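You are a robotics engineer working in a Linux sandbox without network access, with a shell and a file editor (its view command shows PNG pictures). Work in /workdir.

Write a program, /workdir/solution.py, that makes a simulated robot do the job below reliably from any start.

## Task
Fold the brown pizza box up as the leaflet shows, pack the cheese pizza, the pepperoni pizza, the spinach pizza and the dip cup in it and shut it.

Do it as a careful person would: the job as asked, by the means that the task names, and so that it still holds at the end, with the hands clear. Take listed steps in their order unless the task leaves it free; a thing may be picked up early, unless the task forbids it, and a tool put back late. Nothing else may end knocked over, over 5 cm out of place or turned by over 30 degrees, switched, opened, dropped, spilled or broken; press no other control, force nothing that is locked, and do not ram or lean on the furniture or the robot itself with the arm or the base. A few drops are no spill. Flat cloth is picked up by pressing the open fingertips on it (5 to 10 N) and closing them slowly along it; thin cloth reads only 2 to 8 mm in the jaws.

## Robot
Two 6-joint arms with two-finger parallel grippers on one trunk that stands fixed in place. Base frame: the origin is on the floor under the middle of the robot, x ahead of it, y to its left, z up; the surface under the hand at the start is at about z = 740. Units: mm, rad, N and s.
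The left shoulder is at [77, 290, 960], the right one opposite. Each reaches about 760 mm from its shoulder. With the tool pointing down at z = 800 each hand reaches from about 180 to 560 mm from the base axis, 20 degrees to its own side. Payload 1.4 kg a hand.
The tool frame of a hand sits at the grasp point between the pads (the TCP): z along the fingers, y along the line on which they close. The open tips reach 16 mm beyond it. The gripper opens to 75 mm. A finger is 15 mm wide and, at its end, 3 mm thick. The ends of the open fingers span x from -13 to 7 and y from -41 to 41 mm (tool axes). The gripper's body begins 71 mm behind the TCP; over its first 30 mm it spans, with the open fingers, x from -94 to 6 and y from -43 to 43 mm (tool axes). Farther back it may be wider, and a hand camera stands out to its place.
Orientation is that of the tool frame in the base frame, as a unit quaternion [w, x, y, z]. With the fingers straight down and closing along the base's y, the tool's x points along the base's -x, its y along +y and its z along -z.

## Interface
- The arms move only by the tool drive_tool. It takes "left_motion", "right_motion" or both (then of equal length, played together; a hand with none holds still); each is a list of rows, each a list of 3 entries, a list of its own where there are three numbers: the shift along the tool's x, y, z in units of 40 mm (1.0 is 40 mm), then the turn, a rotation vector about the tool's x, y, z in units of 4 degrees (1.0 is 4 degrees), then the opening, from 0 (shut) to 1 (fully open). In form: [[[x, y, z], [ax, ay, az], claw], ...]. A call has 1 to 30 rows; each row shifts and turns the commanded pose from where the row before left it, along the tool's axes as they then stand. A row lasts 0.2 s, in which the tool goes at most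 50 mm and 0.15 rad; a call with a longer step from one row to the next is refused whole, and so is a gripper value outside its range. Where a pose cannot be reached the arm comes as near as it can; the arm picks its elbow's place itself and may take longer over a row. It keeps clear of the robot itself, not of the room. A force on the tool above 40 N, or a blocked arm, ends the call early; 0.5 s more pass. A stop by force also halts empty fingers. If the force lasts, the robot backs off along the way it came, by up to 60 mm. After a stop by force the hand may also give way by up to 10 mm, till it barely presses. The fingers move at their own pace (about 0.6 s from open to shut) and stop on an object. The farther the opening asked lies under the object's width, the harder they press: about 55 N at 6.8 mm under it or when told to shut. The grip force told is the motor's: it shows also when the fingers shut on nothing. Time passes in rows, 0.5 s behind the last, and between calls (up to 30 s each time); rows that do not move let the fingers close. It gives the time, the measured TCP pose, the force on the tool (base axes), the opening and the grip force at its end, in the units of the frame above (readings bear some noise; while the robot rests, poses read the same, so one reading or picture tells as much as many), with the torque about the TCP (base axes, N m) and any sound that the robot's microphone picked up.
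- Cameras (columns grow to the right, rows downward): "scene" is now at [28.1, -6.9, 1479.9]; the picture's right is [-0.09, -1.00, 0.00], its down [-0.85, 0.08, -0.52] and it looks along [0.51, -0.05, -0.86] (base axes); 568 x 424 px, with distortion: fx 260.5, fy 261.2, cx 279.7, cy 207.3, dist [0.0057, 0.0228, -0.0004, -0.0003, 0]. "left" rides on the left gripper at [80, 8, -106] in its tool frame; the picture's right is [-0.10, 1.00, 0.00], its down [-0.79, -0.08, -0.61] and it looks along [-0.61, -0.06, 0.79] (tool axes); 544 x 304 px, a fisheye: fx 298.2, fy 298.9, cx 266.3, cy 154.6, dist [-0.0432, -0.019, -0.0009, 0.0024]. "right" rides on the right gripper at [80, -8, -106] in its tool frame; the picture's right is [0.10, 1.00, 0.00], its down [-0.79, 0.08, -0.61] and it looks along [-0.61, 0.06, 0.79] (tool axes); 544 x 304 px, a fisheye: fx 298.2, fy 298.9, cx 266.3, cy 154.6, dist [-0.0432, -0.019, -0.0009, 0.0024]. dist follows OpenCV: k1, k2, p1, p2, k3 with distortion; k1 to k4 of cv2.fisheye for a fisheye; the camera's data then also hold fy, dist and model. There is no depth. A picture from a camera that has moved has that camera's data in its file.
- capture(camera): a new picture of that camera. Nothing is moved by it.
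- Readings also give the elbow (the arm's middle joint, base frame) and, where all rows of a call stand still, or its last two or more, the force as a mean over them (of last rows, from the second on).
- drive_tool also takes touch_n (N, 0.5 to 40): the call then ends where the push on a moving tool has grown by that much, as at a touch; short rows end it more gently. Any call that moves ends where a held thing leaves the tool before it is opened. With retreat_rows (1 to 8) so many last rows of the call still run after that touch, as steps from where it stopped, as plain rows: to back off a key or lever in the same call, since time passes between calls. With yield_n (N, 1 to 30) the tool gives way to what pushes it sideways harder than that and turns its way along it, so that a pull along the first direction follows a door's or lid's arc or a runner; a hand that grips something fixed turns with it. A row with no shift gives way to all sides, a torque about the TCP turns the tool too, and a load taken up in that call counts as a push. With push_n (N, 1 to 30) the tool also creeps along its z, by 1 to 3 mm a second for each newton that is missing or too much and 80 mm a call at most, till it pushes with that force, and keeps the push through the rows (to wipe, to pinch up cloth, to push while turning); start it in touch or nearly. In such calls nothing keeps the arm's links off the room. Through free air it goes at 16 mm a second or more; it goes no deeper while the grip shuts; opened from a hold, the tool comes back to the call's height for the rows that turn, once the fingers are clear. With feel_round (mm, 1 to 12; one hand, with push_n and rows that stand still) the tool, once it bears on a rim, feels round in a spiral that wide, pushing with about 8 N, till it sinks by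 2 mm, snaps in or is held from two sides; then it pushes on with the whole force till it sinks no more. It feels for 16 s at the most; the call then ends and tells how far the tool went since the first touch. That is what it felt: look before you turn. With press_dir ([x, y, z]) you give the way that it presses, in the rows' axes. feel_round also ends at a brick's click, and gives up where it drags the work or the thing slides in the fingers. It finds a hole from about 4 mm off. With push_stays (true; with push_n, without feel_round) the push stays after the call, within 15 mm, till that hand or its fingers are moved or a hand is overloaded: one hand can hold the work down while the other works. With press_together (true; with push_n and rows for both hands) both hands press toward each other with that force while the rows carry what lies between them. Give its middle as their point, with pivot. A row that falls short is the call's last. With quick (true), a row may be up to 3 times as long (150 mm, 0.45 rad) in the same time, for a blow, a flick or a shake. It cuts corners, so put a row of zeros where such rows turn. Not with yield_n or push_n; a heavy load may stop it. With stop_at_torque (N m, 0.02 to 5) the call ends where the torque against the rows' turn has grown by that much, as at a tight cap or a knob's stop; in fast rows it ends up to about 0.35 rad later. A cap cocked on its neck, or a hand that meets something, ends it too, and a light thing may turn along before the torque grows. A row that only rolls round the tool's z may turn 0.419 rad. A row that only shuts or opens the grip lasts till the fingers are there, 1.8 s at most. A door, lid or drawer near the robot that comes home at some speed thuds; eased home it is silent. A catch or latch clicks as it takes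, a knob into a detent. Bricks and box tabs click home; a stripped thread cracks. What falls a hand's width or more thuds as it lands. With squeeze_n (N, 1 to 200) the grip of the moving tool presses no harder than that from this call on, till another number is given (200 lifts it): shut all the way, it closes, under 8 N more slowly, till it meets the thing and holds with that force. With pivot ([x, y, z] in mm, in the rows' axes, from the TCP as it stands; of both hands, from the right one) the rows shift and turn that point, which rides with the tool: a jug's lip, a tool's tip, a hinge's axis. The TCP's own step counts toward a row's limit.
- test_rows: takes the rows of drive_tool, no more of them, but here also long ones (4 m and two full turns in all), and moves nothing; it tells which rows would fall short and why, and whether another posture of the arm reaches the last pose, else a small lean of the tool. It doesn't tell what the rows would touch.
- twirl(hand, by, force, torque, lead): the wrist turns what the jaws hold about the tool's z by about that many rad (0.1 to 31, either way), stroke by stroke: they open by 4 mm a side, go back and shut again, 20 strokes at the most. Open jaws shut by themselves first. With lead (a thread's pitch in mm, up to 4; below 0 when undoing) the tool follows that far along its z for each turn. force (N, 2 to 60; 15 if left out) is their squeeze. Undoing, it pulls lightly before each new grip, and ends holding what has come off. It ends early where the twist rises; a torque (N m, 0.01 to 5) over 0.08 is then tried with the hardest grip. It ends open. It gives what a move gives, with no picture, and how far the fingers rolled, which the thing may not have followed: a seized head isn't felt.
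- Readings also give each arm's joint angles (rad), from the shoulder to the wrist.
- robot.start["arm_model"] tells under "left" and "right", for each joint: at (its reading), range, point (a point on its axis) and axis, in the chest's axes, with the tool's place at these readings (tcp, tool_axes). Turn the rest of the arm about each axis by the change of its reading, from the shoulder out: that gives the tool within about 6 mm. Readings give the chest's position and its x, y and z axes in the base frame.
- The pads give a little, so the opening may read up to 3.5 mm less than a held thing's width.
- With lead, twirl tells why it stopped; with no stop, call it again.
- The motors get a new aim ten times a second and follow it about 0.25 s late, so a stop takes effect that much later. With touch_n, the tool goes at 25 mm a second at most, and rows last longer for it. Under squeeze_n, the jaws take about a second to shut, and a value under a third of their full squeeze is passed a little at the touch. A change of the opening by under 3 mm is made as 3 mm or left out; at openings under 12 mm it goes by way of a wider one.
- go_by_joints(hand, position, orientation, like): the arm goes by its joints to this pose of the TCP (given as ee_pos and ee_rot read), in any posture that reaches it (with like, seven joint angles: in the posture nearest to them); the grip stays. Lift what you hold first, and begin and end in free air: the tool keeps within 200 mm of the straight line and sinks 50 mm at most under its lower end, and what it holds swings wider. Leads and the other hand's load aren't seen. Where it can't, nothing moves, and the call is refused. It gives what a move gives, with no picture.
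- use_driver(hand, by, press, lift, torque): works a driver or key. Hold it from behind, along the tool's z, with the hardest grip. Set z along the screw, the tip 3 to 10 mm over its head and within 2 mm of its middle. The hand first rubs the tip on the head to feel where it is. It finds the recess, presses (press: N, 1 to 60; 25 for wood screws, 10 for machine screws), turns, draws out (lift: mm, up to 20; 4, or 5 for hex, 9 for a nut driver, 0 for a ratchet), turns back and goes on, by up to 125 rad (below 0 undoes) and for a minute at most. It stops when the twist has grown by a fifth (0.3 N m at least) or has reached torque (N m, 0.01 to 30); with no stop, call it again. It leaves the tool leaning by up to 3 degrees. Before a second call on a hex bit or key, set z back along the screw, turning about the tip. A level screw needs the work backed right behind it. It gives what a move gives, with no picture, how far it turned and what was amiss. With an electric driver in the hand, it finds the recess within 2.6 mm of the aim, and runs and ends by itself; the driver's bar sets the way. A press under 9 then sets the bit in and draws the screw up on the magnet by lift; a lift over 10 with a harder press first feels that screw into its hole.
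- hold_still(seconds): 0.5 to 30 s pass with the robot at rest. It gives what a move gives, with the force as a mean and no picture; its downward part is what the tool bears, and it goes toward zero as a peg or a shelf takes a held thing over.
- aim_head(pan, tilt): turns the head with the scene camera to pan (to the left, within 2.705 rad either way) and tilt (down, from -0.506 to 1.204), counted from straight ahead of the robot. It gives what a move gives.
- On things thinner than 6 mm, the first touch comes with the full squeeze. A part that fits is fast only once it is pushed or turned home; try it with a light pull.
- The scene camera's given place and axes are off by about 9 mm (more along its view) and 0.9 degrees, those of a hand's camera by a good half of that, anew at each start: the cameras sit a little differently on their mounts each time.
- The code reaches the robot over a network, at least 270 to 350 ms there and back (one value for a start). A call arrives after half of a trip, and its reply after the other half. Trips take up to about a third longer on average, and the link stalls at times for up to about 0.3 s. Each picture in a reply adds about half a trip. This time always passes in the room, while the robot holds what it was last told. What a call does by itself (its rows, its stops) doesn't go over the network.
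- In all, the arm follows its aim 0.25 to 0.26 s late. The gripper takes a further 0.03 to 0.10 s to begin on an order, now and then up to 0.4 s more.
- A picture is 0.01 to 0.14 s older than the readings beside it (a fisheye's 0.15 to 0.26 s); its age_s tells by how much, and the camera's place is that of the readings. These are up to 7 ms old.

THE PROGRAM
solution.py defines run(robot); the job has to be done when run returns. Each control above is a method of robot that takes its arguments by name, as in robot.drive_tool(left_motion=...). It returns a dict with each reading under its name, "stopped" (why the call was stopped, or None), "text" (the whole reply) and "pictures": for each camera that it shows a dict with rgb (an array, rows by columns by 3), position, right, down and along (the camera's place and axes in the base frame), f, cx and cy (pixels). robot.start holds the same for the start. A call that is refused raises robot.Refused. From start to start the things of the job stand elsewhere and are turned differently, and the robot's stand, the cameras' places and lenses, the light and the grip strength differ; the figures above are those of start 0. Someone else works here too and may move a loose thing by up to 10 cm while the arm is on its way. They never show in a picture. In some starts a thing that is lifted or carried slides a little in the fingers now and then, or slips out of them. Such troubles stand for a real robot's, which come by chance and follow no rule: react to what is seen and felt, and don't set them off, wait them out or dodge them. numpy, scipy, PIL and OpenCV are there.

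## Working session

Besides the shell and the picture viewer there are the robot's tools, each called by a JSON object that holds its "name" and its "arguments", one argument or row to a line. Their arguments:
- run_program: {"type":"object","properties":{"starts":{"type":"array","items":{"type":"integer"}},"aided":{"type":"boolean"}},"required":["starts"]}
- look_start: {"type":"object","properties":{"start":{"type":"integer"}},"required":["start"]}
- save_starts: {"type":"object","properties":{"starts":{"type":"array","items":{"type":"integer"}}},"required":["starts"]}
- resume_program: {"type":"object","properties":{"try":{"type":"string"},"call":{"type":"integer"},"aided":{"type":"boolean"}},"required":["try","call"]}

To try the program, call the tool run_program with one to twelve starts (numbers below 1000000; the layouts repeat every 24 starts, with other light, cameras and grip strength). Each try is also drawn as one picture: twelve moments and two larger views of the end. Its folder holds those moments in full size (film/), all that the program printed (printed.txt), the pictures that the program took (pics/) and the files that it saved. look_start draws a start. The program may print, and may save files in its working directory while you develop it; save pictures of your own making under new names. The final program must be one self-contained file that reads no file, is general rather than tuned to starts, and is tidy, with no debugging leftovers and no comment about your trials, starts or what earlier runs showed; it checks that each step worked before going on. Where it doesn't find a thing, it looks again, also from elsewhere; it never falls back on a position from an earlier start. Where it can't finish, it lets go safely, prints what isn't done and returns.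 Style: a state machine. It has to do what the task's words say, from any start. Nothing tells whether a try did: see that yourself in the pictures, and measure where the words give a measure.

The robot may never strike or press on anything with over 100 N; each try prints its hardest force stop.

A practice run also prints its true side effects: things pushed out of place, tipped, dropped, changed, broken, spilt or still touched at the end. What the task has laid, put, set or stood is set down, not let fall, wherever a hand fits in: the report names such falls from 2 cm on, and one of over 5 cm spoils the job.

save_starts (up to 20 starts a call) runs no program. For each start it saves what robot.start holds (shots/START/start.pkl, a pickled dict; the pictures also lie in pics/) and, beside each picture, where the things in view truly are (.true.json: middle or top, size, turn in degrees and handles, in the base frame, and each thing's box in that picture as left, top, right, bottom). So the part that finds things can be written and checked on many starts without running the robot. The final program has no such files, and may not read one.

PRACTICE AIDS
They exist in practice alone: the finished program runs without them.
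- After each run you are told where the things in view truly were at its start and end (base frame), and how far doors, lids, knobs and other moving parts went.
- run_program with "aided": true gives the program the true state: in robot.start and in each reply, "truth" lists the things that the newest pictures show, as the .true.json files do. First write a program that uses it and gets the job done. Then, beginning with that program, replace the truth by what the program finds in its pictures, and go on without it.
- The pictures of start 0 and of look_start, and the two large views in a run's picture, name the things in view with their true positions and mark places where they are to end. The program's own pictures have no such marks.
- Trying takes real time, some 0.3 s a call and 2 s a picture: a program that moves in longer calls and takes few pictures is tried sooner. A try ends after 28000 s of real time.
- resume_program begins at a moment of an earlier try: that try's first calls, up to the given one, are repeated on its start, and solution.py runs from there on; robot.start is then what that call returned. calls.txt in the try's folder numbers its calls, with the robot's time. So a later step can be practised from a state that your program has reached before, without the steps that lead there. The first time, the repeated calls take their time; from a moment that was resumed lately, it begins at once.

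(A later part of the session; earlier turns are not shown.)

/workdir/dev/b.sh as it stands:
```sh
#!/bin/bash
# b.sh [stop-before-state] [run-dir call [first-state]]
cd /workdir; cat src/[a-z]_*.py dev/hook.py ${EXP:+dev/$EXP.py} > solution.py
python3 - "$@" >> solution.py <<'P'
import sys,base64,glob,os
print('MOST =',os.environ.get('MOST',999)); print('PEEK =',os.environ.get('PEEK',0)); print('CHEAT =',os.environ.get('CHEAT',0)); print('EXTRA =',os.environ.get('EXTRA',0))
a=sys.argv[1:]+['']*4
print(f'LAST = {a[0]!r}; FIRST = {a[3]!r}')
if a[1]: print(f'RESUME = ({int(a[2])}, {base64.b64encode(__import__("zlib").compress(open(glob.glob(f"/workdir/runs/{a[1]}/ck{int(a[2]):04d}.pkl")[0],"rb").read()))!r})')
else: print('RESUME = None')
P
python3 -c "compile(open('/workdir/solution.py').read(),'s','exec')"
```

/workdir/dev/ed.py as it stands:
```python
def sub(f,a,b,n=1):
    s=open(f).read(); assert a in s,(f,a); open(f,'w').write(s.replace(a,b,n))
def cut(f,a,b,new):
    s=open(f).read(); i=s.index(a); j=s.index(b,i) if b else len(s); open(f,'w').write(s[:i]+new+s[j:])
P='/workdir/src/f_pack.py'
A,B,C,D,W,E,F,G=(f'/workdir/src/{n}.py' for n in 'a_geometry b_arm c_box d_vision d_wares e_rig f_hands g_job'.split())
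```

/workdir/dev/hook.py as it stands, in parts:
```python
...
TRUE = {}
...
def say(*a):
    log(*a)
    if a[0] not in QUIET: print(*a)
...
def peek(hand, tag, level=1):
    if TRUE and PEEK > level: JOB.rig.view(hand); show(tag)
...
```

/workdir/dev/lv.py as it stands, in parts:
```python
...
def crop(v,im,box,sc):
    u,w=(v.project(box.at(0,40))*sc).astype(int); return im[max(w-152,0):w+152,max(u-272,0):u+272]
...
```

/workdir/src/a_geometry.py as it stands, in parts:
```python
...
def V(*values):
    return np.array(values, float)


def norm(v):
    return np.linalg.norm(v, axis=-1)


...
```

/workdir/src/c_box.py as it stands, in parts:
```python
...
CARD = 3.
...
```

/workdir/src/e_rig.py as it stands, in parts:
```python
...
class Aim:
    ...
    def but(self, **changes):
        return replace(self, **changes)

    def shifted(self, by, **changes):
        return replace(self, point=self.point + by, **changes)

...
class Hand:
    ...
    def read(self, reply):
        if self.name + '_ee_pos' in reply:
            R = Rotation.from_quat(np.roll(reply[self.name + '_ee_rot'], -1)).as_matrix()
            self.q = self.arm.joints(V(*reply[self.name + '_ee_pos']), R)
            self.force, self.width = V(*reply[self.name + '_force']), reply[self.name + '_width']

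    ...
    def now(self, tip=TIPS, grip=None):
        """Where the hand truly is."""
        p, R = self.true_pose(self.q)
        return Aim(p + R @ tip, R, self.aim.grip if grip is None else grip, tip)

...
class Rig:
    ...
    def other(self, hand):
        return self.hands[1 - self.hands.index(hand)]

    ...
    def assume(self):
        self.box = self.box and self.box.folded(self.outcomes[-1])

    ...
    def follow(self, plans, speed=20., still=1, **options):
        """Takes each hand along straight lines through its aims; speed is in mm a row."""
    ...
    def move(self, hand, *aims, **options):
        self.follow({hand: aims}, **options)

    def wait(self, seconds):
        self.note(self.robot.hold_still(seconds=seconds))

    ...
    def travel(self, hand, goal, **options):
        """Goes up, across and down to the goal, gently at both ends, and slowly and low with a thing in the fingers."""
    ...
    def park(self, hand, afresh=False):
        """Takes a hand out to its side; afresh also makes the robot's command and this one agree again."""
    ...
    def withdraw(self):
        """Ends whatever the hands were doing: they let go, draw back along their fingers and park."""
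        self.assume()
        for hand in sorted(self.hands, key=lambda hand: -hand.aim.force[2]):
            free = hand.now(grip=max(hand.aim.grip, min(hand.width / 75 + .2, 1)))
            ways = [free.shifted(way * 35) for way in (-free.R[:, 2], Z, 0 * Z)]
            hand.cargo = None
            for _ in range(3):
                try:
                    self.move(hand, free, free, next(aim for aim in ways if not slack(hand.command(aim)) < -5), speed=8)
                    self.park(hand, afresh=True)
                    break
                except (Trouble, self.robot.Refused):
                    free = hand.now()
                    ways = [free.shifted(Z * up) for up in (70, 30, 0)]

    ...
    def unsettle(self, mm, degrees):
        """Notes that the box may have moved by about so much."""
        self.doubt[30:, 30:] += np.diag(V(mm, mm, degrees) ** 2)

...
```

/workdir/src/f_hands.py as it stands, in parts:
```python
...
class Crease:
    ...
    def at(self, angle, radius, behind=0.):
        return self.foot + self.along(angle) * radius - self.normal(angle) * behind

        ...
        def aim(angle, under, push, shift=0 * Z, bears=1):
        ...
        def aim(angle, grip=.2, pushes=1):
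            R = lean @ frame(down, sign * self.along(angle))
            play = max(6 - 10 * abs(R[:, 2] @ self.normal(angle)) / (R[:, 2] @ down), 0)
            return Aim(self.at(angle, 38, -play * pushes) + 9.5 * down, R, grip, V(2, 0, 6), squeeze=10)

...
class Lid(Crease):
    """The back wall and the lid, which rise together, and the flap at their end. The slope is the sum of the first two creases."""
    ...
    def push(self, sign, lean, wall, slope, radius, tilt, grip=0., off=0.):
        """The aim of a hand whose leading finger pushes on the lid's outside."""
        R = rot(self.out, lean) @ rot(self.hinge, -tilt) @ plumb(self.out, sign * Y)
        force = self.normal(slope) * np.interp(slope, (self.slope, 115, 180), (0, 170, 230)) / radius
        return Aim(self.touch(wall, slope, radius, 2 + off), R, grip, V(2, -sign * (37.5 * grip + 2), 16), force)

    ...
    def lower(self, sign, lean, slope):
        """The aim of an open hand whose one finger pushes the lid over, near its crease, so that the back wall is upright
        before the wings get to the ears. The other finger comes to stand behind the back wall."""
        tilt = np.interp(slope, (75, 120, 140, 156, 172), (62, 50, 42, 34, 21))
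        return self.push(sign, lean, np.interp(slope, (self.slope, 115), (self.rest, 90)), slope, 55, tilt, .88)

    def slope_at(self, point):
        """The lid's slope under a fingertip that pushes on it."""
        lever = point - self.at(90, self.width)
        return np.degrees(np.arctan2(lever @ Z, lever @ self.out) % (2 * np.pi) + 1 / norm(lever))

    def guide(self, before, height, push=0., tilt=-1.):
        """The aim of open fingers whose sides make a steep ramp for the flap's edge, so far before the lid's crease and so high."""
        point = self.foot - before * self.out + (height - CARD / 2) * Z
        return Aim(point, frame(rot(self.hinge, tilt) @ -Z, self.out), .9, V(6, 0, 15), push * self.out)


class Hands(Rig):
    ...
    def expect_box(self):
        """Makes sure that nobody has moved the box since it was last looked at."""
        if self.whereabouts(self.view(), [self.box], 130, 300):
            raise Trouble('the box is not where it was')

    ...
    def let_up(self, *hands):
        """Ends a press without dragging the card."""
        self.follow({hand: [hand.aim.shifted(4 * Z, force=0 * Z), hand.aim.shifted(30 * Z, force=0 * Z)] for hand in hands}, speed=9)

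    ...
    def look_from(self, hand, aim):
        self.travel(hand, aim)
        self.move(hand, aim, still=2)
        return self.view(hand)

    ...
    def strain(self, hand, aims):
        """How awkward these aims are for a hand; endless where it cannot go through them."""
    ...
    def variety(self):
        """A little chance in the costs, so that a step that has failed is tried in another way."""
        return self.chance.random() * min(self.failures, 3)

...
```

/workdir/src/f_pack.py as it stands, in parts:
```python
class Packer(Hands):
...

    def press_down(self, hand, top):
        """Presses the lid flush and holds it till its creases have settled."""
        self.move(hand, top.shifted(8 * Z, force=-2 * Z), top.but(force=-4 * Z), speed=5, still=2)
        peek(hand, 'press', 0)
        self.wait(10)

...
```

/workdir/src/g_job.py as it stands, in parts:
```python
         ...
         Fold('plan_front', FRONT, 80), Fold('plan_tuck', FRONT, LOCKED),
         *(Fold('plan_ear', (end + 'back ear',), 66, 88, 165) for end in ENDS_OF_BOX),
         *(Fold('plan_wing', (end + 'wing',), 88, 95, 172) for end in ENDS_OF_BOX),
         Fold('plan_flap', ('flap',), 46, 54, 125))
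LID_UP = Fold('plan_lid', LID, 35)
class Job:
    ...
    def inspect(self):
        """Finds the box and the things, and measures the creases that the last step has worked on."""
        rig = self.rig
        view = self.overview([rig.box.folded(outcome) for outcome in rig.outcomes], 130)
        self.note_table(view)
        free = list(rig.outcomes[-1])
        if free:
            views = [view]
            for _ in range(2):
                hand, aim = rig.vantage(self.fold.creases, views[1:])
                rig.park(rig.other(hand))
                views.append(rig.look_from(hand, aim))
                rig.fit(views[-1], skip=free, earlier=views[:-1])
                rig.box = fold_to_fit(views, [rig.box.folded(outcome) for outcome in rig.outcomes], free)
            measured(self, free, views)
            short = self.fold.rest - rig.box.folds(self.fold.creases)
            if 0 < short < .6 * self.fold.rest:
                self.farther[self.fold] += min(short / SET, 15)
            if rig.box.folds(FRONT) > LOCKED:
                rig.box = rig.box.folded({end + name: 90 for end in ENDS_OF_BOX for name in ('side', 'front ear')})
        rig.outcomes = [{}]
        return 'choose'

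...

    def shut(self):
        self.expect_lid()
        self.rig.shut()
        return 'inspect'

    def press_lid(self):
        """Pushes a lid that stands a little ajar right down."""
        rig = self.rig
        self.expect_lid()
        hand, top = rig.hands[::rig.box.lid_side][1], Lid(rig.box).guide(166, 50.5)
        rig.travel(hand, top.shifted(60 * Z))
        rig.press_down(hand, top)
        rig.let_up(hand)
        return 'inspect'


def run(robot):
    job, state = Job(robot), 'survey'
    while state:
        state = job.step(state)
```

```bash
cd /workdir; awk '/^#6(79|[89][0-9])|^#70[0-4]/' runs/080_start5/detail.txt | cut -c1-210 | grep -v "^#[0-9]* fit" | head -70
```

```text
#679 got 36/40 14/8
#679  TRUE [432. -82.   0.] 0 {'back wall': 40, 'far back ear': 85, 'lid': 8}
#679 == shut t=1786
#682 whereabouts [ 0. -4.] 0.0 0.0
#683 shut l aim [ -0.  186.   72.3] off [-7.   3.1 -1.2] f [0. 0. 0.] load [  4.4 -10.3  -2.5] F [ 1.6  1.2 -2.4] w 65.8 
#683 shut r aim [   0.  -100.4   36. ] off [-2.3 -1.1 -1.5] f [0. 0. 0.] load [0.9 0.1 1.2] F [ 2.1 -1.3  0. ] w 66.9 
#685 shut l aim [-0.  44.  65.5] off [-4.  -0.8  3.8] f [ 0.  -1.  -3.8] load [  1.4  -4.9 -11.6] F [-6.1  2.7  3.2] w 65.8 
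#685 shut r aim [   0.  -100.4   36. ] off [-0.4 -0.7 -0.3] f [-0.  1.  0.] load [ 0.7  2.  -1. ] F [-0.4 -0.1 -0.1] w 66.9 
#685 slope 160.49366680335177
#686 shut l aim [-0.  44.  61.5] off [-4.2 -0.4  3.4] f [ 0.  -1.  -3.8] load [  1.6  -4.4 -10.2] F [-0.4 -0.5  4.5] w 65.8 
#686 slope 164.71113163256035
#686 slope 164.71113163256035
#686 slope 164.71113163256035
#687 shut r aim [   0.  -121.4   62. ] off [-1.7  1.3 -2.2] f [0. 0. 0.] load [-0.2 -1.7  5.1] F [-1.3 -0.6 -1.9] w 66.9 
#688 beside TRUE [432. -82.   0.] 0 {'back wall': 90, 'far back ear': 90, 'lid': 74}
#689 together r aim [ -0.  -82.4  62. ] off [-0.   4.   3.3] f [0. 6. 0.] load [ 0.6  5.  -2.2] F [-3.2 -6.1  1.2] w 66.9 
#689 together l aim [-0.  44.  61.5] off [-4.6  1.5 -0.5] f [-0.  -6.  -3.8] load [ 0.5 -6.5 -5. ] F [-1.8  2.   2.9] w 65.8 
#690 tuck TRUE [432. -70.   1.] 0 {'back wall': 87, 'lid': 85}
#690 slope 168.24370363559188
#691 together r aim [  0.  -83.4  53. ] off [-0.7  4.3  4.9] f [0. 6. 0.] load [ 1.2  5.4 -4.2] F [-0.7 -5.   6.1] w 66.9 
#691 together l aim [ 0.  42.3 58. ] off [-5.1  2.2 -2.1] f [-0. -6. -9.] load [  0.   -7.5 -13.2] F [-3.9  5.3  3.2] w 65.8 
#692 down TRUE [432. -70.   1.] 0 {'flap': 44, 'lid': 88}
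#692 slope 173.92095144180166
#693 together r aim [  0.  -83.4  53. ] off [12.3 10.7  5.4] f [0. 6. 0.] load [-2.   2.3 -0.9] F [ 5.7 -2.4  3.9] w 66.9 
#693 together l aim [ 0.  42.3 58. ] off [-6.4  3.4 -3.7] f [-0. -6. -9.] load [  0.2  -6.9 -11.2] F [-1.2  3.3  2.6] w 65.8 
#694 rub TRUE [430. -68.   0.] 0 {'flap': 25, 'lid': 90}
#694 slope 175.48619704852186
#695 together r aim [   0.  -108.4   57. ] off [-2.6  0.7 -1.2] f [0. 0. 0.] load [ 0.6 -1.   2.9] F [ 4.3  1.7 -1.9] w 67.2 
#695 together l aim [ 0.  42.3 58. ] off [-5.9  5.4 -4.5] f [ 0.  0. -9.] load [ -0.2  -1.5 -11.4] F [ 3.2 -1.5  3.9] w 66.1 
#696 free TRUE [430. -68.   0.] 0 {'flap': 27}
#696 slope 176.26852782855647 True
#697 shut r aim [  0.  -69.4  90.5] off [-1.2  1.8 -0.5] f [0. 0. 0.] load [ 0.3 -1.5  3.7] F [-5.4 -2.7 -0.4] w 67.2 
#698 press_down r aim [  0.  -69.4  50.5] off [-4.4 -1.   1.7] f [ 0.  0. -4.] load [ 1.2  1.1 -8.2] F [-1.6  0.   9. ] w 67.2 
#699 press TRUE [430. -68.   0.] 0 {'flap': 1, 'lid': 92}
#701 shut l aim [  0.  105.6 100. ] off [ 0.5  4.4 -2.1] f [0. 0. 0.] load [-0.2 -5.5 -5.6] F [ 5.6 -2.2 -2.4] w 65.8 
#702 let_up r aim [  0.  -69.4  80.5] off [ 0.1  0.9 -3.3] f [0. 0. 0.] load [-0.2 -1.5  5.8] F [ 0.1 -0.2 -2. ] w 67.2 
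```

```bash
cd /workdir; python3 - <<'E'
exec(open('/workdir/dev/ed.py').read())
sub(F,"""        return self.push(sign, lean, np.interp(slope, (self.slope, 115), (self.rest, 90)), slope, 55, tilt, .88)""",
"""        wall, grip = np.interp(slope, (self.slope, 115), (self.rest, 90)), np.interp(slope, (125, 155), (.88, .75))
        return self.push(sign, lean, wall, slope, 55, tilt, grip)""")
cut(P,'    def press_down(',None,'''    def shut(self):
        """One hand lowers the lid. The other keeps the box from sliding, then pushes the flap in and guides it down.
        Its fingers rub sideways on the flap meanwhile, so that it does not stick to them."""
        pusher, guide = self.hands[::self.box.lid_side]
        lid = Lid(self.box)
        style = min(itertools.product((1, -1), (0, -12, 12)),
                    key=lambda style: self.strain(pusher, [lid.lower(*style, a) for a in (lid.slope, 110, 170)]) + self.variety())
        ajar = np.clip(210 - lid.flap, 156, 163)
        aims = [lid.lower(*style, slope) for slope in np.linspace(lid.slope, ajar, 21)]
        stop, height = lid.guide(197, 36, 0, 20), 56 + 2 * (164 - ajar)

        def slope():
            return lid.slope_at(pusher.now(pusher.aim.tip).point)

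        def together(guided, held):
            self.follow({guide: guided, pusher: [held.but(force=held.force - aim.force) for aim in guided]}, speed=4, still=2, squeeze_n=25)

        self.travel(guide, lid.guide(220, 36, 0, 20))
        self.travel(pusher, aims[0].shifted(130 * lid.out))
        self.expect_box()
        self.unsettle(5, 1.5)
        self.follow({pusher: [aims[0].shifted(15 * lid.out)], guide: [stop]})
        self.follow({pusher: aims, guide: [stop.but(force=-aim.force * [1, 1, 0]) for aim in aims]}, speed=8, still=2, squeeze_n=25)
        self.move(guide, lid.guide(212, 36, 0, 20), lid.guide(220, height), speed=6, still=2)
        peek(guide, 'beside', 0); say('slope', slope())
        together([lid.guide(204, height), lid.guide(193, height, 3), lid.guide(181, height, 5)], aims[-1])
        peek(guide, 'tuck', 0); say('slope', slope())
        ramp, down = lid.guide(180, 54, 8), lid.lower(*style, 174)
        together([ramp], lid.lower(*style, 164))
        peek(guide, 'down', 0); say('slope', slope())
        down = down.but(force=down.force - 5 * Z)
        for _ in range(5):
            together([ramp.but(grip=.3)] * 3 + [ramp] * 3, down)
            peek(guide, 'rub', 0); say('slope', slope())
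            if slope() > 174:
                break
        together([ramp.shifted(4 * Z, force=0 * Z), ramp.shifted(4 * Z - 30 * lid.out, force=0 * Z)], down)
        peek(guide, 'free', 0); say('slope', slope())
        self.wait(10)
        back = [lid.lower(*style, a).but(force=0 * Z) for a in (170, 160, 140, 120, 100, 75)]
        self.move(pusher, *back, back[-1].shifted(60 * lid.out + 30 * Z), speed=8)
        self.let_up(guide)
        self.assume()
''')
sub(G,"""        rig.press_down(hand, top)
""","""        rig.move(hand, top.shifted(8 * Z, force=-2 * Z), top.but(force=-4 * Z), speed=5, still=2)
        peek(hand, 'press', 0)
        rig.wait(10)
""")
sub(G,"66, 88, 165)","66, 88, 165, 'back wall')")
sub(G,"88, 95, 172)","88, 95, 172, 'back wall')")
sub(G,"46, 54, 125)","46, 54, 125, 'back wall')")
E
PEEK=2 MOST=7 dev/b.sh "" 080_start5 679
```

```text
(no output)
```

{"name": "resume_program", "arguments": {
  "try": "080_start5",
  "call": 679,
  "aided": true
}}

```text
start 5: the program ran to its end; ended at 2082 s after 99 calls; force stops 0; side effects: none; picture: runs/081_start5/film.png
truly, at the start (base frame, mm): brown pizza box middle [475.0, -179.0, 741.0], turned -4.0 degrees; cheese pizza middle [622.0, 470.0, 760.0], turned -140.0 degrees; brown pizza box inside top [475.0, -178.0, 743.0], turned -4.0 degrees; pepperoni pizza middle [465.0, -477.0, 760.0], turned -20.0 degrees; spinach pizza middle [686.0, 393.0, 760.0], turned -60.0 degrees; dip cup middle [552.0, -427.0, 762.0], turned -60.0 degrees; brown pizza box left front ear middle [350.0, -293.0, 741.0], turned to -0.0 degrees (shut 90.0, open 0.0); brown pizza box left side middle [359.0, -170.0, 741.0], turned to 0.0 degrees (shut 90.0, open 0.0); brown pizza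 box left lid wing middle [388.0, 68.0, 741.0], turned to 0.0 degrees (shut 90.0, open 0.0); brown pizza box left back ear middle [369.0, -51.0, 741.0], turned to 0.0 degrees (shut 90.0, open 0.0); brown pizza box front wall middle [465.0, -300.0, 741.0], turned to -0.0 degrees (shut 90.0, open 0.0); brown pizza box wall top middle [463.0, -327.0, 741.0], turned to -0.0 degrees (shut 90.0, open 0.0); brown pizza box inner wall middle [461.0, -354.0, 741.0], turned to 0.0 degrees (shut 90.0, open 0.0); brown pizza box lid middle [493.0, 56.0, 741.0], turned to 0.0 degrees (shut 90.0, open 0.0); brown pizza box back wall middle [484.0, -59.0, 741.0], turned to -0.0 degrees (shut 90.0, open 0.0); brown pizza box lid flap middle [502.0, 167.0, 741.0], turned to 0.0 degrees (shut 90.0, open 0.0)
truly, at the end (base frame, mm): brown pizza box middle [441.0, -116.0, 741.0], turned 0.0 degrees; cheese pizza middle [483.0, -75.0, 751.0], turned -131.0 degrees; brown pizza box inside top [441.0, -114.0, 743.0], turned 0.0 degrees; pepperoni pizza middle [392.0, -149.0, 751.0], turned 45.0 degrees; spinach pizza middle [390.0, -77.0, 751.0], turned -177.0 degrees; dip cup middle [477.0, -157.0, 753.0], turned -24.0 degrees; brown pizza box wall top middle [441.0, -209.0, 790.0], turned to 90.0 degrees (shut 90.0, open 0.0); brown pizza box front wall middle [441.0, -213.0, 766.0], turned to 89.4 degrees (shut 90.0, open 0.0); brown pizza box inner wall middle [441.0, -206.0, 766.0], turned to 89.2 degrees (shut 90.0, open 0.0); brown pizza box lid flap middle [441.0, -201.0, 765.0], turned to 85.7 degrees (shut 90.0, open 0.0); brown pizza box lid middle [441.0, -109.0, 787.0], turned to 94.0 degrees (shut 90.0, open 0.0); brown pizza box back wall middle [440.0, -18.0, 766.0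], turned to 87.5 degrees (shut 90.0, open 0.0); brown pizza box right back ear middle [505.0, -22.0, 766.0], turned to 89.4 degrees (shut 90.0, open 0.0); brown pizza box left lid wing middle [357.0, -112.0, 768.0], turned to 100.9 degrees (shut 90.0, open 0.0); brown pizza box left side middle [349.0, -116.0, 766.0], turned to 90.3 degrees (shut 90.0, open 0.0); brown pizza box right lid wing middle [523.0, -111.0, 769.0], turned to 102.9 degrees (shut 90.0, open 0.0)
truly, parts that move: brown pizza box left front ear turns from 90 (shut) to 0 (open) degrees: -0 at the start, -0 to -0 on the way, -0 at the end; brown pizza box left side turns from 90 (shut) to 0 (open) degrees: 0 at the start, 0 to 90.3 on the way, 90.3 at the end; brown pizza box left lid wing turns from 90 (shut) to 0 (open) degrees: 0 at the start, 0 to 103.5 on the way, 100.9 at the end; brown pizza box left back ear turns from 90 (shut) to 0 (open) degrees: 0 at the start, 0 to 90.9 on the way, 89.4 at the end; brown pizza box front wall turns from 90 (shut) to 0 (open) degrees: -0 at the start, -0 to 89.4 on the way, 89.4 at the end; brown pizza box wall top turns from 90 (shut) to 0 (open) degrees: -0 at the start, -0 to 90 on the way, 90 at the end; brown pizza box inner wall turns from 90 (shut) to 0 (open) degrees: 0 at the start, 0 to 89.2 on the way, 89.2 at the end; brown pizza box lid turns from 90 (shut) to 0 (open) degrees: 0 at the start, 0 to 94 on the way, 94 at the end
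got 50/48 39/41 80/78
[715 shut] got 50/48 38/41 83/78
[751 shut]
```

```bash
cd /workdir; cat runs/081_start5/printed.txt | head -30; awk -F'[# ]' '$2>=682 && $2<=712' runs/081_start5/detail.txt | grep -v "^#[0-9]* fit\|whereab"| sed "s/\[ */[/g; s/  */ /g; s/\. / /g; s/'//g; s/ F \[[^]]*\]//; s/\(slope [0-9]*\.[0-9]\)[0-9]*/\1/" | cut -c1-150;  awk -F'[# ]' '$2>=712' runs/081_start5/detail.txt | grep "TRUE\|slope" | sed "s/\[ */[/g; s/  */ /g; s/\. / /g; s/'//g; s/ F \[[^]]*\]//; s/\(slope [0-9]*\.[0-9]\)[0-9]*/\1/" | tr '\n' ' '
```

```text
got 50/48 39/41 80/78
[715 shut] got 50/48 38/41 83/78
[751 shut] #683 shut l aim [-0 186 72.3] off [-7.4 3.1 -1.3] f [0 0 0.] load [5.2 -10.7 -2.1] w 66.1 
#683 shut r aim [0 -100.4 36 ] off [-3 -1.1 -1.6] f [0 0 0.] load [1.1 -1 3.5] w 68.0 
#685 shut l aim [-0 47.2 73.5] off [-2.3 -0.8 5.4] f [0 -1.5 -3.5] load [1.1 -6.8 -12.1] w 56.3 
#685 shut r aim [0 -100.4 36 ] off [-0.5 -4 -3.2] f [-0 1.5 0 ] load [0 2.5 2.4] w 68.0 
#686 shut r aim [-0 -123.4 72 ] off [-2.3 0.3 -1.4] f [0 0 0.] load [0.1 -0.4 0.9] w 68.0 
#687 beside TRUE [434 -88 0.] 0 {flap: 65, near wing: 103, lid: 54, far wing: 103, back wall: 90, near back ear: 91, far back ear: 90, wall top: 90, f
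#687 slope 150.6
#688 together r aim [0 -84.4 72 ] off [1 2.3 -0.4] f [-0 5 0.] load [-0.2 3.7 1.9] w 68.0 
#688 together l aim [-0 47.2 73.5] off [-2.8 -3.3 7.5] f [0 -6.5 -3.5] load [1.8 -10.2 -10.8] w 56.0 
#689 tuck TRUE [434 -91 0.] 0 {flap: 92, lid: 51}
#689 slope 149.9
#690 together r aim [0 -83.4 54 ] off [1.1 10.1 2.8] f [0 8 0.] load [0.5 3.9 0.5] w 68.0 
#690 together l aim [0 44.3 66.4] off [-1.4 -12.3 13.9] f [0 -9.1 -3.8] load [1.3 -10.2 -14.6] w 56.0 
#691 down TRUE [435 -99 0.] 0 {flap: 122, lid: 54}
#691 slope 155.1
#692 together r aim [0 -83.4 54 ] off [5.9 5.3 1.4] f [0 8 0.] load [-0.8 6 0.4] w 67.2 
#692 together l aim [-0 42.1 57 ] off [-2.7 -14.9 18.7] f [0 -8.4 -9.1] load [3.6 -14.9 -28.7] w 56.0 
#693 rub TRUE [435 -103 0.] 0 {flap: 127, lid: 57}
#693 slope 159.8
#694 together r aim [0 -83.4 54 ] off [7.8 3.4 -0.1] f [0 8 0.] load [-1.9 6.2 2.6] w 67.2 
#694 together l aim [-0 42.1 57 ] off [-1.5 -15.6 18.1] f [0 -8.4 -9.1] load [2.9 -12.6 -25.8] w 56.0 
#695 rub TRUE [435 -105 -1.] 0 {flap: 132, lid: 59}
#695 slope 160.5
#696 together r aim [0 -83.4 54 ] off [7.6 2.9 0.2] f [0 8 0.] load [-1.6 6.6 2.3] w 67.2 
#696 together l aim [-0 42.1 57 ] off [-0.6 -15.7 17.8] f [0 -8.4 -9.1] load [2.5 -12.1 -25.2] w 56.0 
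#697 rub TRUE [436 -109 -1.] 0 {lid: 63, back wall: 85}
#697 slope 160.7
#698 together r aim [0 -83.4 54 ] off [7.4 2.3 -0.4] f [0 8 0.] load [-2 6.5 3.6] w 67.2 
#698 together l aim [-0 42.1 57 ] off [0.6 -15.6 17.6] f [0 -8.4 -9.1] load [2.2 -11.6 -24.3] w 56.0 
#699 rub TRUE [436 -111 -1.] 0 {lid: 65, back wall: 83, near back ear: 89}
#699 slope 160.9
#700 together r aim [0 -83.4 54 ] off [7 1.6 -0 ] f [0 8 0.] load [-1.7 7 2.5] w 67.2 
#700 together l aim [-0 42.1 57 ] off [1 -15.6 17.5] f [0 -8.4 -9.1] load [2 -11.4 -24.2] w 56.0 
#701 rub TRUE [436 -111 -2.] 0 {}
#701 slope 161.0
#702 together r aim [0 -113.4 58 ] off [-0.7 -3.6 -2.1] f [0 0 0.] load [0.1 0.9 3.3] w 67.5 
#702 together l aim [-0 42.1 57 ] off [0.2 -4.3 4.7] f [0 -0.4 -9.1] load [-0.8 0 -13.7] w 56.3 
#703 free TRUE [436 -111 -1.] 0 {flap: 91, lid: 73, back wall: 85}
#703 slope 168.9
#705 shut l aim [0 196.7 125.5] off [-1.3 3.6 -4.5] f [0 0 0.] load [1.4 -7.3 -0.8] w 66.9 
#706 let_up r aim [0 -113.4 88 ] off [-1 -1.5 -2.9] f [0 0 0.] load [-0.6 -0.4 4.7] w 67.5 
#709 place [424 -84 740.] 0 28 322.0 768.0 {chee: [469.0, -73.0, 743.0], pepp: [386.0, -145.0, 743.0], spin: [390.0, -74.0, 743.0], dip : [466.0, -146
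#711 look_from r aim [-56.4 70.4 234.2] off [-0 -1.4 -1.1] f [0 0 0.] load [0.3 -0.3 3.1] w 74.5 
#715 TRUE [436 -110 -1.] 0 {flap: 78, lid: 41, back wall: 48, far back ear: 86, near side: 90, far side: 89} #722 beside TRUE [436 -110 -1.] 0 {lid: 55, back wall: 90, far back ear: 90} #722 slope 148.4 #724 tuck TRUE [436 -111 -1.] 0 {flap: 92} #724 slope 148.6 #726 down TRUE [437 -120 -1.] 0 {flap: 120, lid: 58} #726 slope 155.1 #728 rub TRUE [438 -121 -1.] 0 {flap: 114, lid: 66} #728 slope 161.8 #730 rub TRUE [438 -122 -1.] 0 {lid: 71, back wall: 85} #730 slope 162.5 #732 rub TRUE [438 -122 -1.] 0 {} #732 slope 162.6 #734 rub TRUE [438 -122 -1.] 0 {} #734 slope 162.6 #736 rub TRUE [438 -122 -1.] 0 {flap: 112} #736 slope 162.7 #738 free TRUE [438 -122 -1.] 0 {flap: 78} #738 slope 162.3 #751 TRUE [438 -122 -1.] 0 {lid: 41, back wall: 48, far back ear: 86} #758 beside TRUE [438 -122 -1.] 0 {lid: 64, back wall: 89, far back ear: 90} #758 slope 153.4 #760 tuck TRUE [438 -123 -1.] 0 {flap: 102, lid: 61} #760 slope 153.1 #762 down TRUE [437 -128 -1.] 0 {flap: 114, lid: 68} #762 slope 158.0 #764 rub TRUE [440 -130 -1.] 0 {flap: 109} #764 slope 164.0 #766 rub TRUE [441 -129 -1.] 0 {flap: 104, lid: 78, back wall: 86} #766 slope 166.2 #768 rub TRUE [444 -127 -1.] 0 {flap: 102, lid: 80} #768 slope 167.1 #770 rub TRUE [445 -125 -1.] 0 {flap: 100, lid: 82} #770 slope 168.0 #772 rub TRUE [446 -123 -1.] 0 {flap: 98} #772 slope 169.1 #774 free TRUE [441 -116 0.] 0 {flap: 87, near wing: 101, lid: 93} #774 slope 178.5 
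```

```bash
cd /workdir; python3 - <<'E'
exec(open('/workdir/dev/ed.py').read())
cut(F,"    def slope_at(","    def guide(",'''    def felt_by(self, hand):
        """How far the box has slid toward its back, and the lid's slope, from the fingertips of the hand that lowers it."""
        tip = hand.aim.tip
        slid = (hand.now(tip * [1, 0, 1] - np.sign(tip) * Y * hand.width / 2).point - self.foot) @ self.out - CARD / 2
        lever = hand.now(tip).point - self.at(90, self.width) - slid * self.out
        return slid, np.degrees(np.arctan2(lever @ Z, lever @ self.out) % (2 * np.pi) + 1 / norm(lever))

''')
cut(P,"        ajar = np.clip(","        self.wait(10)",'''        aims, stop = [lid.lower(*style, slope) for slope in np.linspace(lid.slope, 161, 21)], lid.guide(197, 36, 0, 20)

        def together(guided, held):
            self.follow({guide: guided, pusher: [held.but(force=held.force - aim.force) for aim in guided]}, speed=4, still=2, squeeze_n=25)

        self.travel(guide, lid.guide(220, 36, 0, 20))
        self.travel(pusher, aims[0].shifted(130 * lid.out))
        self.expect_box()
        self.unsettle(5, 1.5)
        self.follow({pusher: [aims[0].shifted(15 * lid.out)], guide: [stop]})
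        self.follow({pusher: aims, guide: [stop.but(force=-aim.force * [1, 1, 0]) for aim in aims]}, speed=8, still=2, squeeze_n=25)
        for _ in range(5):
            say('slope', V(*lid.felt_by(pusher)))
            if (short := 161 - lid.felt_by(pusher)[1]) > 1.5:
                self.move(pusher, pusher.aim.shifted(-.8 * short * Z), speed=3, still=2)
        held, slid = pusher.aim, lid.felt_by(pusher)[0]
        self.move(guide, lid.guide(212 - slid, 36, 0, 20), lid.guide(220 - slid, 64), speed=6, still=2)
        peek(guide, 'beside', 0); say('slope', V(*lid.felt_by(pusher)))
        together([lid.guide(204 - slid, 64), lid.guide(193 - slid, 61, 2), lid.guide(179 - slid, 56, 4)], held)
        for _ in range(2):
            lag = (lid.guide(178 - lid.felt_by(pusher)[0], 56).point - guide.now(stop.tip).point) @ lid.out
            together([guide.aim.shifted(np.clip(lag, -4, 6) * lid.out)], held)
            peek(guide, 'tuck', 0); say('slope', V(*lid.felt_by(pusher)))
        ramp = guide.aim
        for _ in range(8):
            if (slope := lid.felt_by(pusher)[1]) < 174:
                held = lid.lower(*style, min(slope + 10, 180))
                together([ramp.but(grip=.3)] * 3 + [ramp] * 3, held)
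                peek(guide, 'rub', 0); say('slope', V(*lid.felt_by(pusher)))
        together([ramp.shifted(4 * Z, force=0 * Z), ramp.shifted(4 * Z - 30 * lid.out, force=0 * Z)], held)
        peek(guide, 'free', 0); say('slope', V(*lid.felt_by(pusher)))
''')
sub(G,"46, 54, 125,","48, 58, 125,")
E
cat > dev/sh.sh <<'E'
#!/bin/bash
# sh.sh run [from] : trace of the shutting
awk -F'[# ]' -v a=${2:-0} '$2>=a' /workdir/runs/$1/detail.txt | sed -n '/== shut\|shut l\|shut r/,$p' | grep "TRUE\|slope\|== \|got" | sed "s/^#[0-9]* //; s/\[ */[/g; s/  */ /g; s/\. / /g; s/'//g; s/TRUE \[[0-9]* \([-0-9]*\) [^]]*\] [0-9]*/\1/; s/slope //; s/\(near\|far\|inner\|front\|wall\) [a-z ]*: [0-9]*,* *//g; s/back wall/W/g; s/: /=/g" | uniq | tr '\n' ' ' | sed 's/==/\n==/g'; echo
E
chmod +x dev/sh.sh; PEEK=2 MOST=4 dev/b.sh "" 080_start5 679
```

```text
(no output)
```

{"name": "resume_program", "arguments": {
  "try": "080_start5",
  "call": 679,
  "aided": true
}}

```text
start 5: the program ran to its end; ended at 1944 s after 56 calls; force stops 2, the hardest at 46 N; side effects: none; picture: runs/082_start5/film.png
truly, at the start (base frame, mm): brown pizza box middle [475.0, -179.0, 741.0], turned -4.0 degrees; cheese pizza middle [622.0, 470.0, 760.0], turned -140.0 degrees; brown pizza box inside top [475.0, -178.0, 743.0], turned -4.0 degrees; pepperoni pizza middle [465.0, -477.0, 760.0], turned -20.0 degrees; spinach pizza middle [686.0, 393.0, 760.0], turned -60.0 degrees; dip cup middle [552.0, -427.0, 762.0], turned -60.0 degrees; brown pizza box left front ear middle [350.0, -293.0, 741.0], turned to -0.0 degrees (shut 90.0, open 0.0); brown pizza box left side middle [359.0, -170.0, 741.0], turned to 0.0 degrees (shut 90.0, open 0.0); brown pizza box left lid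 wing middle [388.0, 68.0, 741.0], turned to 0.0 degrees (shut 90.0, open 0.0); brown pizza box left back ear middle [369.0, -51.0, 741.0], turned to 0.0 degrees (shut 90.0, open 0.0); brown pizza box front wall middle [465.0, -300.0, 741.0], turned to -0.0 degrees (shut 90.0, open 0.0); brown pizza box wall top middle [463.0, -327.0, 741.0], turned to -0.0 degrees (shut 90.0, open 0.0); brown pizza box inner wall middle [461.0, -354.0, 741.0], turned to 0.0 degrees (shut 90.0, open 0.0); brown pizza box lid middle [493.0, 56.0, 741.0], turned to 0.0 degrees (shut 90.0, open 0.0); brown pizza box back wall middle [484.0, -59.0, 741.0], turned to -0.0 degrees (shut 90.0, open 0.0); brown pizza box lid flap middle [502.0, 167.0, 741.0], turned to 0.0 degrees (shut 90.0, open 0.0)
truly, at the end (base frame, mm): brown pizza box middle [436.0, -83.0, 741.0], turned 1.0 degrees; pepperoni pizza middle [393.0, -118.0, 751.0], turned 47.0 degrees; spinach pizza middle [389.0, -47.0, 751.0], turned -174.0 degrees; serving board middle [508.0, -452.0, 746.0], turned -60.0 degrees; brown pizza box left front ear middle [375.0, -177.0, 765.0], turned to 89.6 degrees (shut 90.0, open 0.0); serving board middle [654.0, 431.0, 746.0], turned -140.0 degrees; brown pizza box wall top middle [437.0, -177.0, 790.0], turned to 90.0 degrees (shut 90.0, open 0.0); brown pizza box lid flap middle [437.0, -168.0, 794.0], turned to 90.6 degrees (shut 90.0, open 0.0); brown pizza box front wall middle [438.0, -180.0, 766.0], turned to 89.4 degrees (shut 90.0, open 0.0); brown pizza box inner wall middle [437.0, -173.0, 766.0], turned to 89.1 degrees (shut 90.0, open 0.0)
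truly, parts that move: brown pizza box left front ear turns from 90 (shut) to 0 (open) degrees: -0 at the start, -0 to 89.6 on the way, 89.6 at the end; brown pizza box left side turns from 90 (shut) to 0 (open) degrees: 0 at the start, 0 to 90.3 on the way, 90.3 at the end; brown pizza box left lid wing turns from 90 (shut) to 0 (open) degrees: 0 at the start, 0 to 103.4 on the way, 103.2 at the end; brown pizza box left back ear turns from 90 (shut) to 0 (open) degrees: 0 at the start, 0 to 90.1 on the way, 89.4 at the end; brown pizza box front wall turns from 90 (shut) to 0 (open) degrees: -0 at the start, -0 to 89.4 on the way, 89.4 at the end; brown pizza box wall top turns from 90 (shut) to 0 (open) degrees: -0 at the start, -0 to 90 on the way, 90 at the end; brown pizza box inner wall turns from 90 (shut) to 0 (open) degrees: 0 at the start, 0 to 89.1 on the way, 89.1 at the end; brown pizza box lid turns from 90 (shut) to 0 (open) degrees: 0 at the start, 0 to 85.7 on the way, 85.7 at the end
got 90/87 81/86 93/91
[724 press_lid] press_lid: a move ended early: right hand out of reach, approached as far as the arm can: row 20 (row 20: the arm would meet the other arm; short by 7.0 mm and 0.0 rad)
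```

```bash
cd /workdir; dev/sh.sh 082_start5
```

```text
[-0.8 157.2] [-1.9 160 ] beside -82 {flap=64, lid=69, W=90, } [-1.9 160.2] tuck -82 {flap=101} [-3.7 159.1] tuck -82 {} [-3.8 159 ] rub -86 {flap=108} [-8.6 159.4] rub -86 {} [-8.8 160 ] rub -86 {lid=72} [-8.4 161.2] rub -86 {} [-8.2 162 ] rub -86 {flap=106} [-7.8 163.1] rub -86 {lid=75} [-7.5 164.5] rub -86 {flap=103, lid=77, W=88} [-6.9 165.7] rub -86 {flap=101, lid=79} [-6.9 167.1] free -84 {flap=91, lid=85} [-2.9 171.4] got 90/87 81/86 93/91  -83 {} 
== press_lid t=1904 
```

```bash
cd /workdir; awk -F'[# ]' '$2>=685' runs/082_start5/detail.txt | grep -v "^#[0-9]* fit\|whereab\|slope\|TRUE\|place"| sed "s/\[ */[/g; s/  */ /g; s/\. / /g; s/'//g" | cut -c1-150 | awk 'NR<9 || (NR>19)'; tail -n +700 runs/082_start5/calls.txt | head -0; grep -n "stop\|ended" runs/082_start5/calls.txt | tail -5 | cut -c1-250; tail -14 runs/082_start5/calls.txt | cut -c1-200
```

```text
#685 shut l aim [-0 45.2 69.1] off [-4.2 1.3 2 ] f [0 -1.3 -3.7] load [1.6 -6.4 -11.5] F [-5.1 2.8 3.8] w 58.0 
#685 shut r aim [0 -100.4 36 ] off [-0.5 0.2 1 ] f [-0 1.3 0 ] load [0.4 1.6 -0.7] F [0.1 -0 -0.1] w 68.0 
#686 shut l aim [-0 45.2 66 ] off [-4.1 1.4 1.8] f [0 -1.3 -3.7] load [0.8 -5.2 -10.5] F [1.1 -0.1 3.3] w 55.2 
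#687 shut r aim [-0 -125.3 64 ] off [-2.2 1.5 -1.4] f [0 0 0.] load [0.1 -1.5 3.8] F [-0.3 -0.8 -2.8] w 68.0 
#689 together r aim [-0 -84.3 56 ] off [-2.2 0.1 -0 ] f [0 4 0.] load [0.3 3.4 2.6] F [-4.8 -4.1 -0.3] w 68.0 
#689 together l aim [-0 45.2 66 ] off [-5 -0 2.6] f [0 -5.3 -3.7] load [1.3 -8.6 -10.2] F [1.5 3.4 6.2] w 54.9 
#690 together r aim [-0 -85.1 56 ] off [-2 0.9 0.1] f [0 4 0.] load [0.3 2.8 3.9] F [-5 -3.3 0.1] w 68.0 
#690 together l aim [-0 45.2 66 ] off [-5 -0.1 2.6] f [0 -5.3 -3.7] load [1.3 -8.5 -10 ] F [1.7 2.7 6.4] w 54.9 
#702 together l aim [0 42.4 58.9] off [-0.3 -5 7.1] f [-0 -4.6 -4 ] load [0.5 -6.3 -12.2] F [-2 4.8 7.2] w 55.2 
#704 together r aim [-0 -86 56.] off [-3.7 0.7 -1.1] f [0 4 0.] load [0.8 2.9 3.8] F [0.5 -2.8 -0.5] w 67.8 
#704 together l aim [0 42.2 57.9] off [-0 -4.6 6.8] f [0 -4.5 -4 ] load [0.5 -6.3 -11.8] F [-4.8 6.3 7.6] w 55.2 
#706 together r aim [-0 -86 56.] off [-3.3 0.2 -1.3] f [0 4 0.] load [0.6 2.8 5.4] F [0.4 -3.5 -1.6] w 67.8 
#706 together l aim [-0 42 56.6] off [-0.4 -3.9 6.9] f [0 -4.4 -4.1] load [0.8 -7.1 -13 ] F [-1.6 4 9.3] w 55.2 
#708 together r aim [-0 -86 56.] off [-3.2 -0.6 -1.7] f [0 4 0.] load [0.5 3.1 5.5] F [2.3 -2.7 -0.6] w 67.8 
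#708 together l aim [0 41.9 55.5] off [-0.7 -3.8 6.7] f [0 -4.3 -4.1] load [0.4 -5.8 -11.2] F [-0.2 3.1 7.4] w 55.2 
#710 together r aim [-0 -116 60.] off [-1.2 -1.3 -2.6] f [0 0 0.] load [-0 -0.6 5.6] F [4.6 1.4 -1.6] w 67.8 
#710 together l aim [0 41.9 55.5] off [-0.5 -0.2 2.7] f [0 -0.3 -4.1] load [-0.2 -2.4 -10.3] F [-2.4 0.6 4.9] w 55.2 
#713 shut l aim [0 196.7 125.5] off [-0.7 3.8 -4 ] f [0 0 0.] load [2.8 -8.7 -1 ] F [-0 -1.6 -2.2] w 66.4 
#714 let_up r aim [-0 -116 90.] off [0.8 -1.4 -2.6] f [0 0 0.] load [-0.4 -0.3 4.3] F [0.9 0.6 -3.6] w 67.8 
#719 look_from r aim [-73.4 -83.8 92.7] off [-1.1 -2.4 -1.4] f [0 0 0.] load [1.8 2.1 -1.5] F [2.7 -0.1 -0.8] w 74.8 
#723 look_from l aim [-21.6 9.6 84.3] off [-6.8 6 1.8] f [0 0 0.] load [0.4 -0.9 -2.8] F [-4.2 3.7 -0.2] w 75.0 
#724 got 90/87 81/86 93/91
#724 == press_lid t=1904
#726 withdraw l aim [-34.1 29.8 117.4] off [-5.7 6.5 -11.3] f [0 0 0.] load [-1.5 3.4 12.8] F [8 -11.2 -11.1] w 75.0 
#728 withdraw l aim [-57.6 71.1 247.8] off [-6.3 8.2 -14.7] f [0 0 0.] load [-0.4 2.1 23.1] F [-9.8 5.7 -33.8] w 75.0 
#730 withdraw l aim [-25.9 82.2 257.2] off [-28.9 -6.5 -10.5] f [0 0 0.] load [8.5 5.8 29.1] F [1.3 -0.8 0.1] w 75.0 
#733 withdraw r aim [4.8 14.5 244.2] off [-0.1 8.5 131.2] f [0 0 0.] load [-11.3 54.8 -78.1] F [-6.6 2.9 -1.5] w 72.8 
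722 1902.7 s drive_tool
723 1904.2 s drive_tool
724 1904.6 s capture
725 1913.1 s drive_tool
726 1915.8 s drive_tool
727 1918.0 s drive_tool
728 1921.3 s drive_tool
729 1923.0 s drive_tool
730 1924.7 s drive_tool
731 1929.8 s drive_tool
732 1930.9 s go_by_joints
733 1937.2 s drive_tool
734 1941.9 s drive_tool
735 1943.3 s go_by_joints
```

```bash
cd /workdir; python3 - <<'E'
exec(open('/workdir/dev/ed.py').read())
sub(P,"[1]) < 174:","[1]) < 173:")
sub(P,"min(slope + 10, 180)","min(slope + 17, 183)")
sub(P,"for _ in range(8):","for _ in range(10):")
sub(P,"""        for _ in range(2):
            lag = (lid.guide(178 - lid.felt_by(pusher)[0], 56).point - guide.now(stop.tip).point) @ lid.out
            together([guide.aim.shifted(np.clip(lag, -4, 6) * lid.out)], held)
            peek(guide, 'tuck', 0); say('slope', V(*lid.felt_by(pusher)))
""","""        for _ in range(2):
            lag = (lid.guide(179 - lid.felt_by(pusher)[0], 56).point - guide.now(stop.tip).point) @ lid.out
            together([guide.aim.shifted(np.clip(lag, -4, 6) * lid.out)], held)
        peek(guide, 'tuck', 0); say('slope', V(*lid.felt_by(pusher)))
""")
sub(E,"key=lambda hand: -hand.aim.force[2]):","key=lambda hand: (hand.aim.force[2] < -8, -hand.now().point[2])):")
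sub(G,"""                rig.park(rig.other(hand))
                views.append(rig.look_from(hand, aim))
""","""                views.append(rig.look_from(hand, aim))
                rig.park(hand)
""")
E
PEEK=2 MOST=8 dev/b.sh "" 080_start5 679
```

```text
(no output)
```

{"name": "resume_program", "arguments": {
  "try": "080_start5",
  "call": 679,
  "aided": true
}}

```text
start 5: the program ran to its end; ended at 1896 s after 37 calls; force stops 0; side effects: none; picture: runs/083_start5/film.png
truly, at the start (base frame, mm): brown pizza box middle [475.0, -179.0, 741.0], turned -4.0 degrees; cheese pizza middle [622.0, 470.0, 760.0], turned -140.0 degrees; brown pizza box inside top [475.0, -178.0, 743.0], turned -4.0 degrees; pepperoni pizza middle [465.0, -477.0, 760.0], turned -20.0 degrees; spinach pizza middle [686.0, 393.0, 760.0], turned -60.0 degrees; dip cup middle [552.0, -427.0, 762.0], turned -60.0 degrees; brown pizza box left front ear middle [350.0, -293.0, 741.0], turned to -0.0 degrees (shut 90.0, open 0.0); brown pizza box left side middle [359.0, -170.0, 741.0], turned to 0.0 degrees (shut 90.0, open 0.0); brown pizza box left lid wing middle [388.0, 68.0, 741.0], turned to 0.0 degrees (shut 90.0, open 0.0); brown pizza box left back ear middle [369.0, -51.0, 741.0], turned to 0.0 degrees (shut 90.0, open 0.0); brown pizza box front wall middle [465.0, -300.0, 741.0], turned to -0.0 degrees (shut 90.0, open 0.0); brown pizza box wall top middle [463.0, -327.0, 741.0], turned to -0.0 degrees (shut 90.0, open 0.0); brown pizza box inner wall middle [461.0, -354.0, 741.0], turned to 0.0 degrees (shut 90.0, open 0.0); brown pizza box lid middle [493.0, 56.0, 741.0], turned to 0.0 degrees (shut 90.0, open 0.0); brown pizza box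 back wall middle [484.0, -59.0, 741.0], turned to -0.0 degrees (shut 90.0, open 0.0); brown pizza box lid flap middle [502.0, 167.0, 741.0], turned to 0.0 degrees (shut 90.0, open 0.0)
truly, at the end (base frame, mm): brown pizza box middle [433.0, -85.0, 741.0], turned 0.0 degrees; cheese pizza middle [476.0, -44.0, 751.0], turned -131.0 degrees; brown pizza box inside top [433.0, -84.0, 743.0], turned 0.0 degrees; pepperoni pizza middle [391.0, -120.0, 751.0], turned 46.0 degrees; spinach pizza middle [388.0, -50.0, 751.0], turned -175.0 degrees; dip cup middle [471.0, -126.0, 753.0], turned -22.0 degrees; serving board middle [508.0, -452.0, 746.0], turned -60.0 degrees; serving board middle [654.0, 431.0, 746.0], turned -140.0 degrees; brown pizza box wall top middle [433.0, -179.0, 790.0], turned to 90.0 degrees (shut 90.0, open 0.0); brown pizza box front wall middle [432.0, -182.0, 766.0], turned to 89.4 degrees (shut 90.0, open 0.0); brown pizza box inner wall middle [433.0, -175.0, 766.0], turned to 89.1 degrees (shut 90.0, open 0.0); brown pizza box lid flap middle [433.0, -171.0, 766.0], turned to 86.1 degrees (shut 90.0, open 0.0)
truly, parts that move: brown pizza box left front ear turns from 90 (shut) to 0 (open) degrees: -0 at the start, -0 to 89.6 on the way, 89.6 at the end; brown pizza box left side turns from 90 (shut) to 0 (open) degrees: 0 at the start, 0 to 90.3 on the way, 90.3 at the end; brown pizza box left lid wing turns from 90 (shut) to 0 (open) degrees: 0 at the start, 0 to 103.4 on the way, 102.9 at the end; brown pizza box left back ear turns from 90 (shut) to 0 (open) degrees: 0 at the start, 0 to 90.1 on the way, 89.4 at the end; brown pizza box front wall turns from 90 (shut) to 0 (open) degrees: -0 at the start, -0 to 89.4 on the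 way, 89.4 at the end; brown pizza box wall top turns from 90 (shut) to 0 (open) degrees: -0 at the start, -0 to 90 on the way, 90 at the end; brown pizza box inner wall turns from 90 (shut) to 0 (open) degrees: 0 at the start, 0 to 89.1 on the way, 89.1 at the end; brown pizza box lid turns from 90 (shut) to 0 (open) degrees: 0 at the start, 0 to 93.6 on the way, 93.6 at the end
got 92/88 87/94 67/86
[716 finish] The box is folded, packed and shut.
[716 None]
```

```bash
cd /workdir; dev/sh.sh 083_start5
```

```text
[0.3 157.6] [-1.1 160.5] beside -82 {flap=64, lid=68, W=90, } [-0.7 160.4] tuck -83 {flap=102} [-2.8 159.1] rub -89 {flap=106, lid=72} [-8.9 163.9] rub -89 {flap=102, lid=76} [-9.4 167.5] rub -89 {flap=99, lid=80, W=88} [-8.4 169.9] rub -87 {flap=95, lid=86} [-6.5 173.2] free -86 {flap=87, lid=92, } [-3.9 179.7] got 92/88 87/94 67/86  -85 {} 
== finish t=1896 
== None t=1896 
```

```bash
cd /workdir; ls runs/083_start5/film/ | tail -5; python3 -c "
from PIL import Image
i=Image.open('runs/083_start5/film.png'); print(i.size); w,h=i.size; i.crop((0,int(h*.58),w,h)).save('/tmp/m.png')"
```

```text
07_1869s.png
08_1869s.png
09_1869s.png
10_1896s.png
11_1896s.png
(1280, 1000)
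```

View /tmp/m.png

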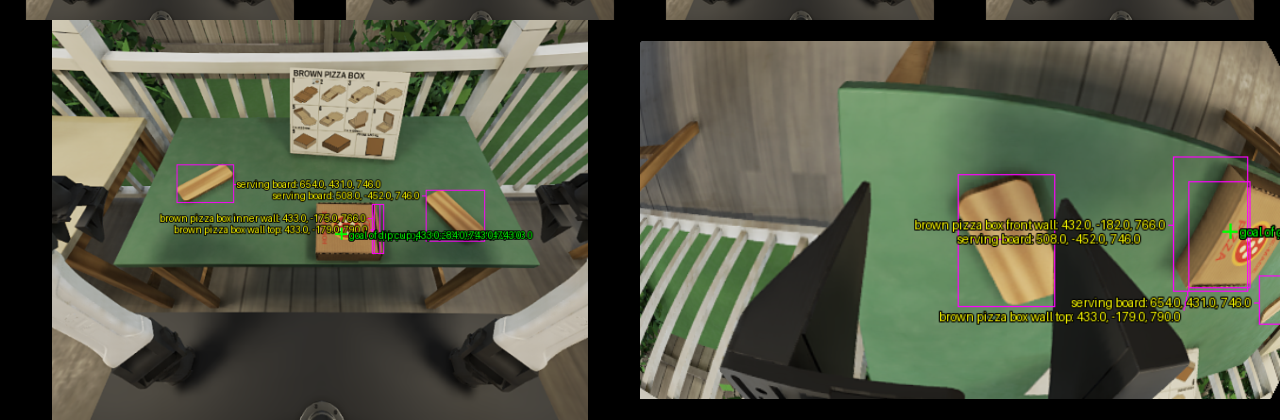

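```bash
cd /workdir; ls pics | head; ls runs | head -8; ls runs/00[12]*/ runs/00[12]*/pics | head -40; ls /tmp/*.png | head -30
```

```text
003_start4
004_start12
005_start12
006_start2
007_start2
008_start8
009_start4
010_start4
/tmp/a.png
/tmp/all0.png
/tmp/all1.png
/tmp/m.png
/tmp/m2.pngls: cannot access 'runs/00[12]*/': No such file or directory
ls: cannot access 'runs/00[12]*/pics': No such file or directory
```

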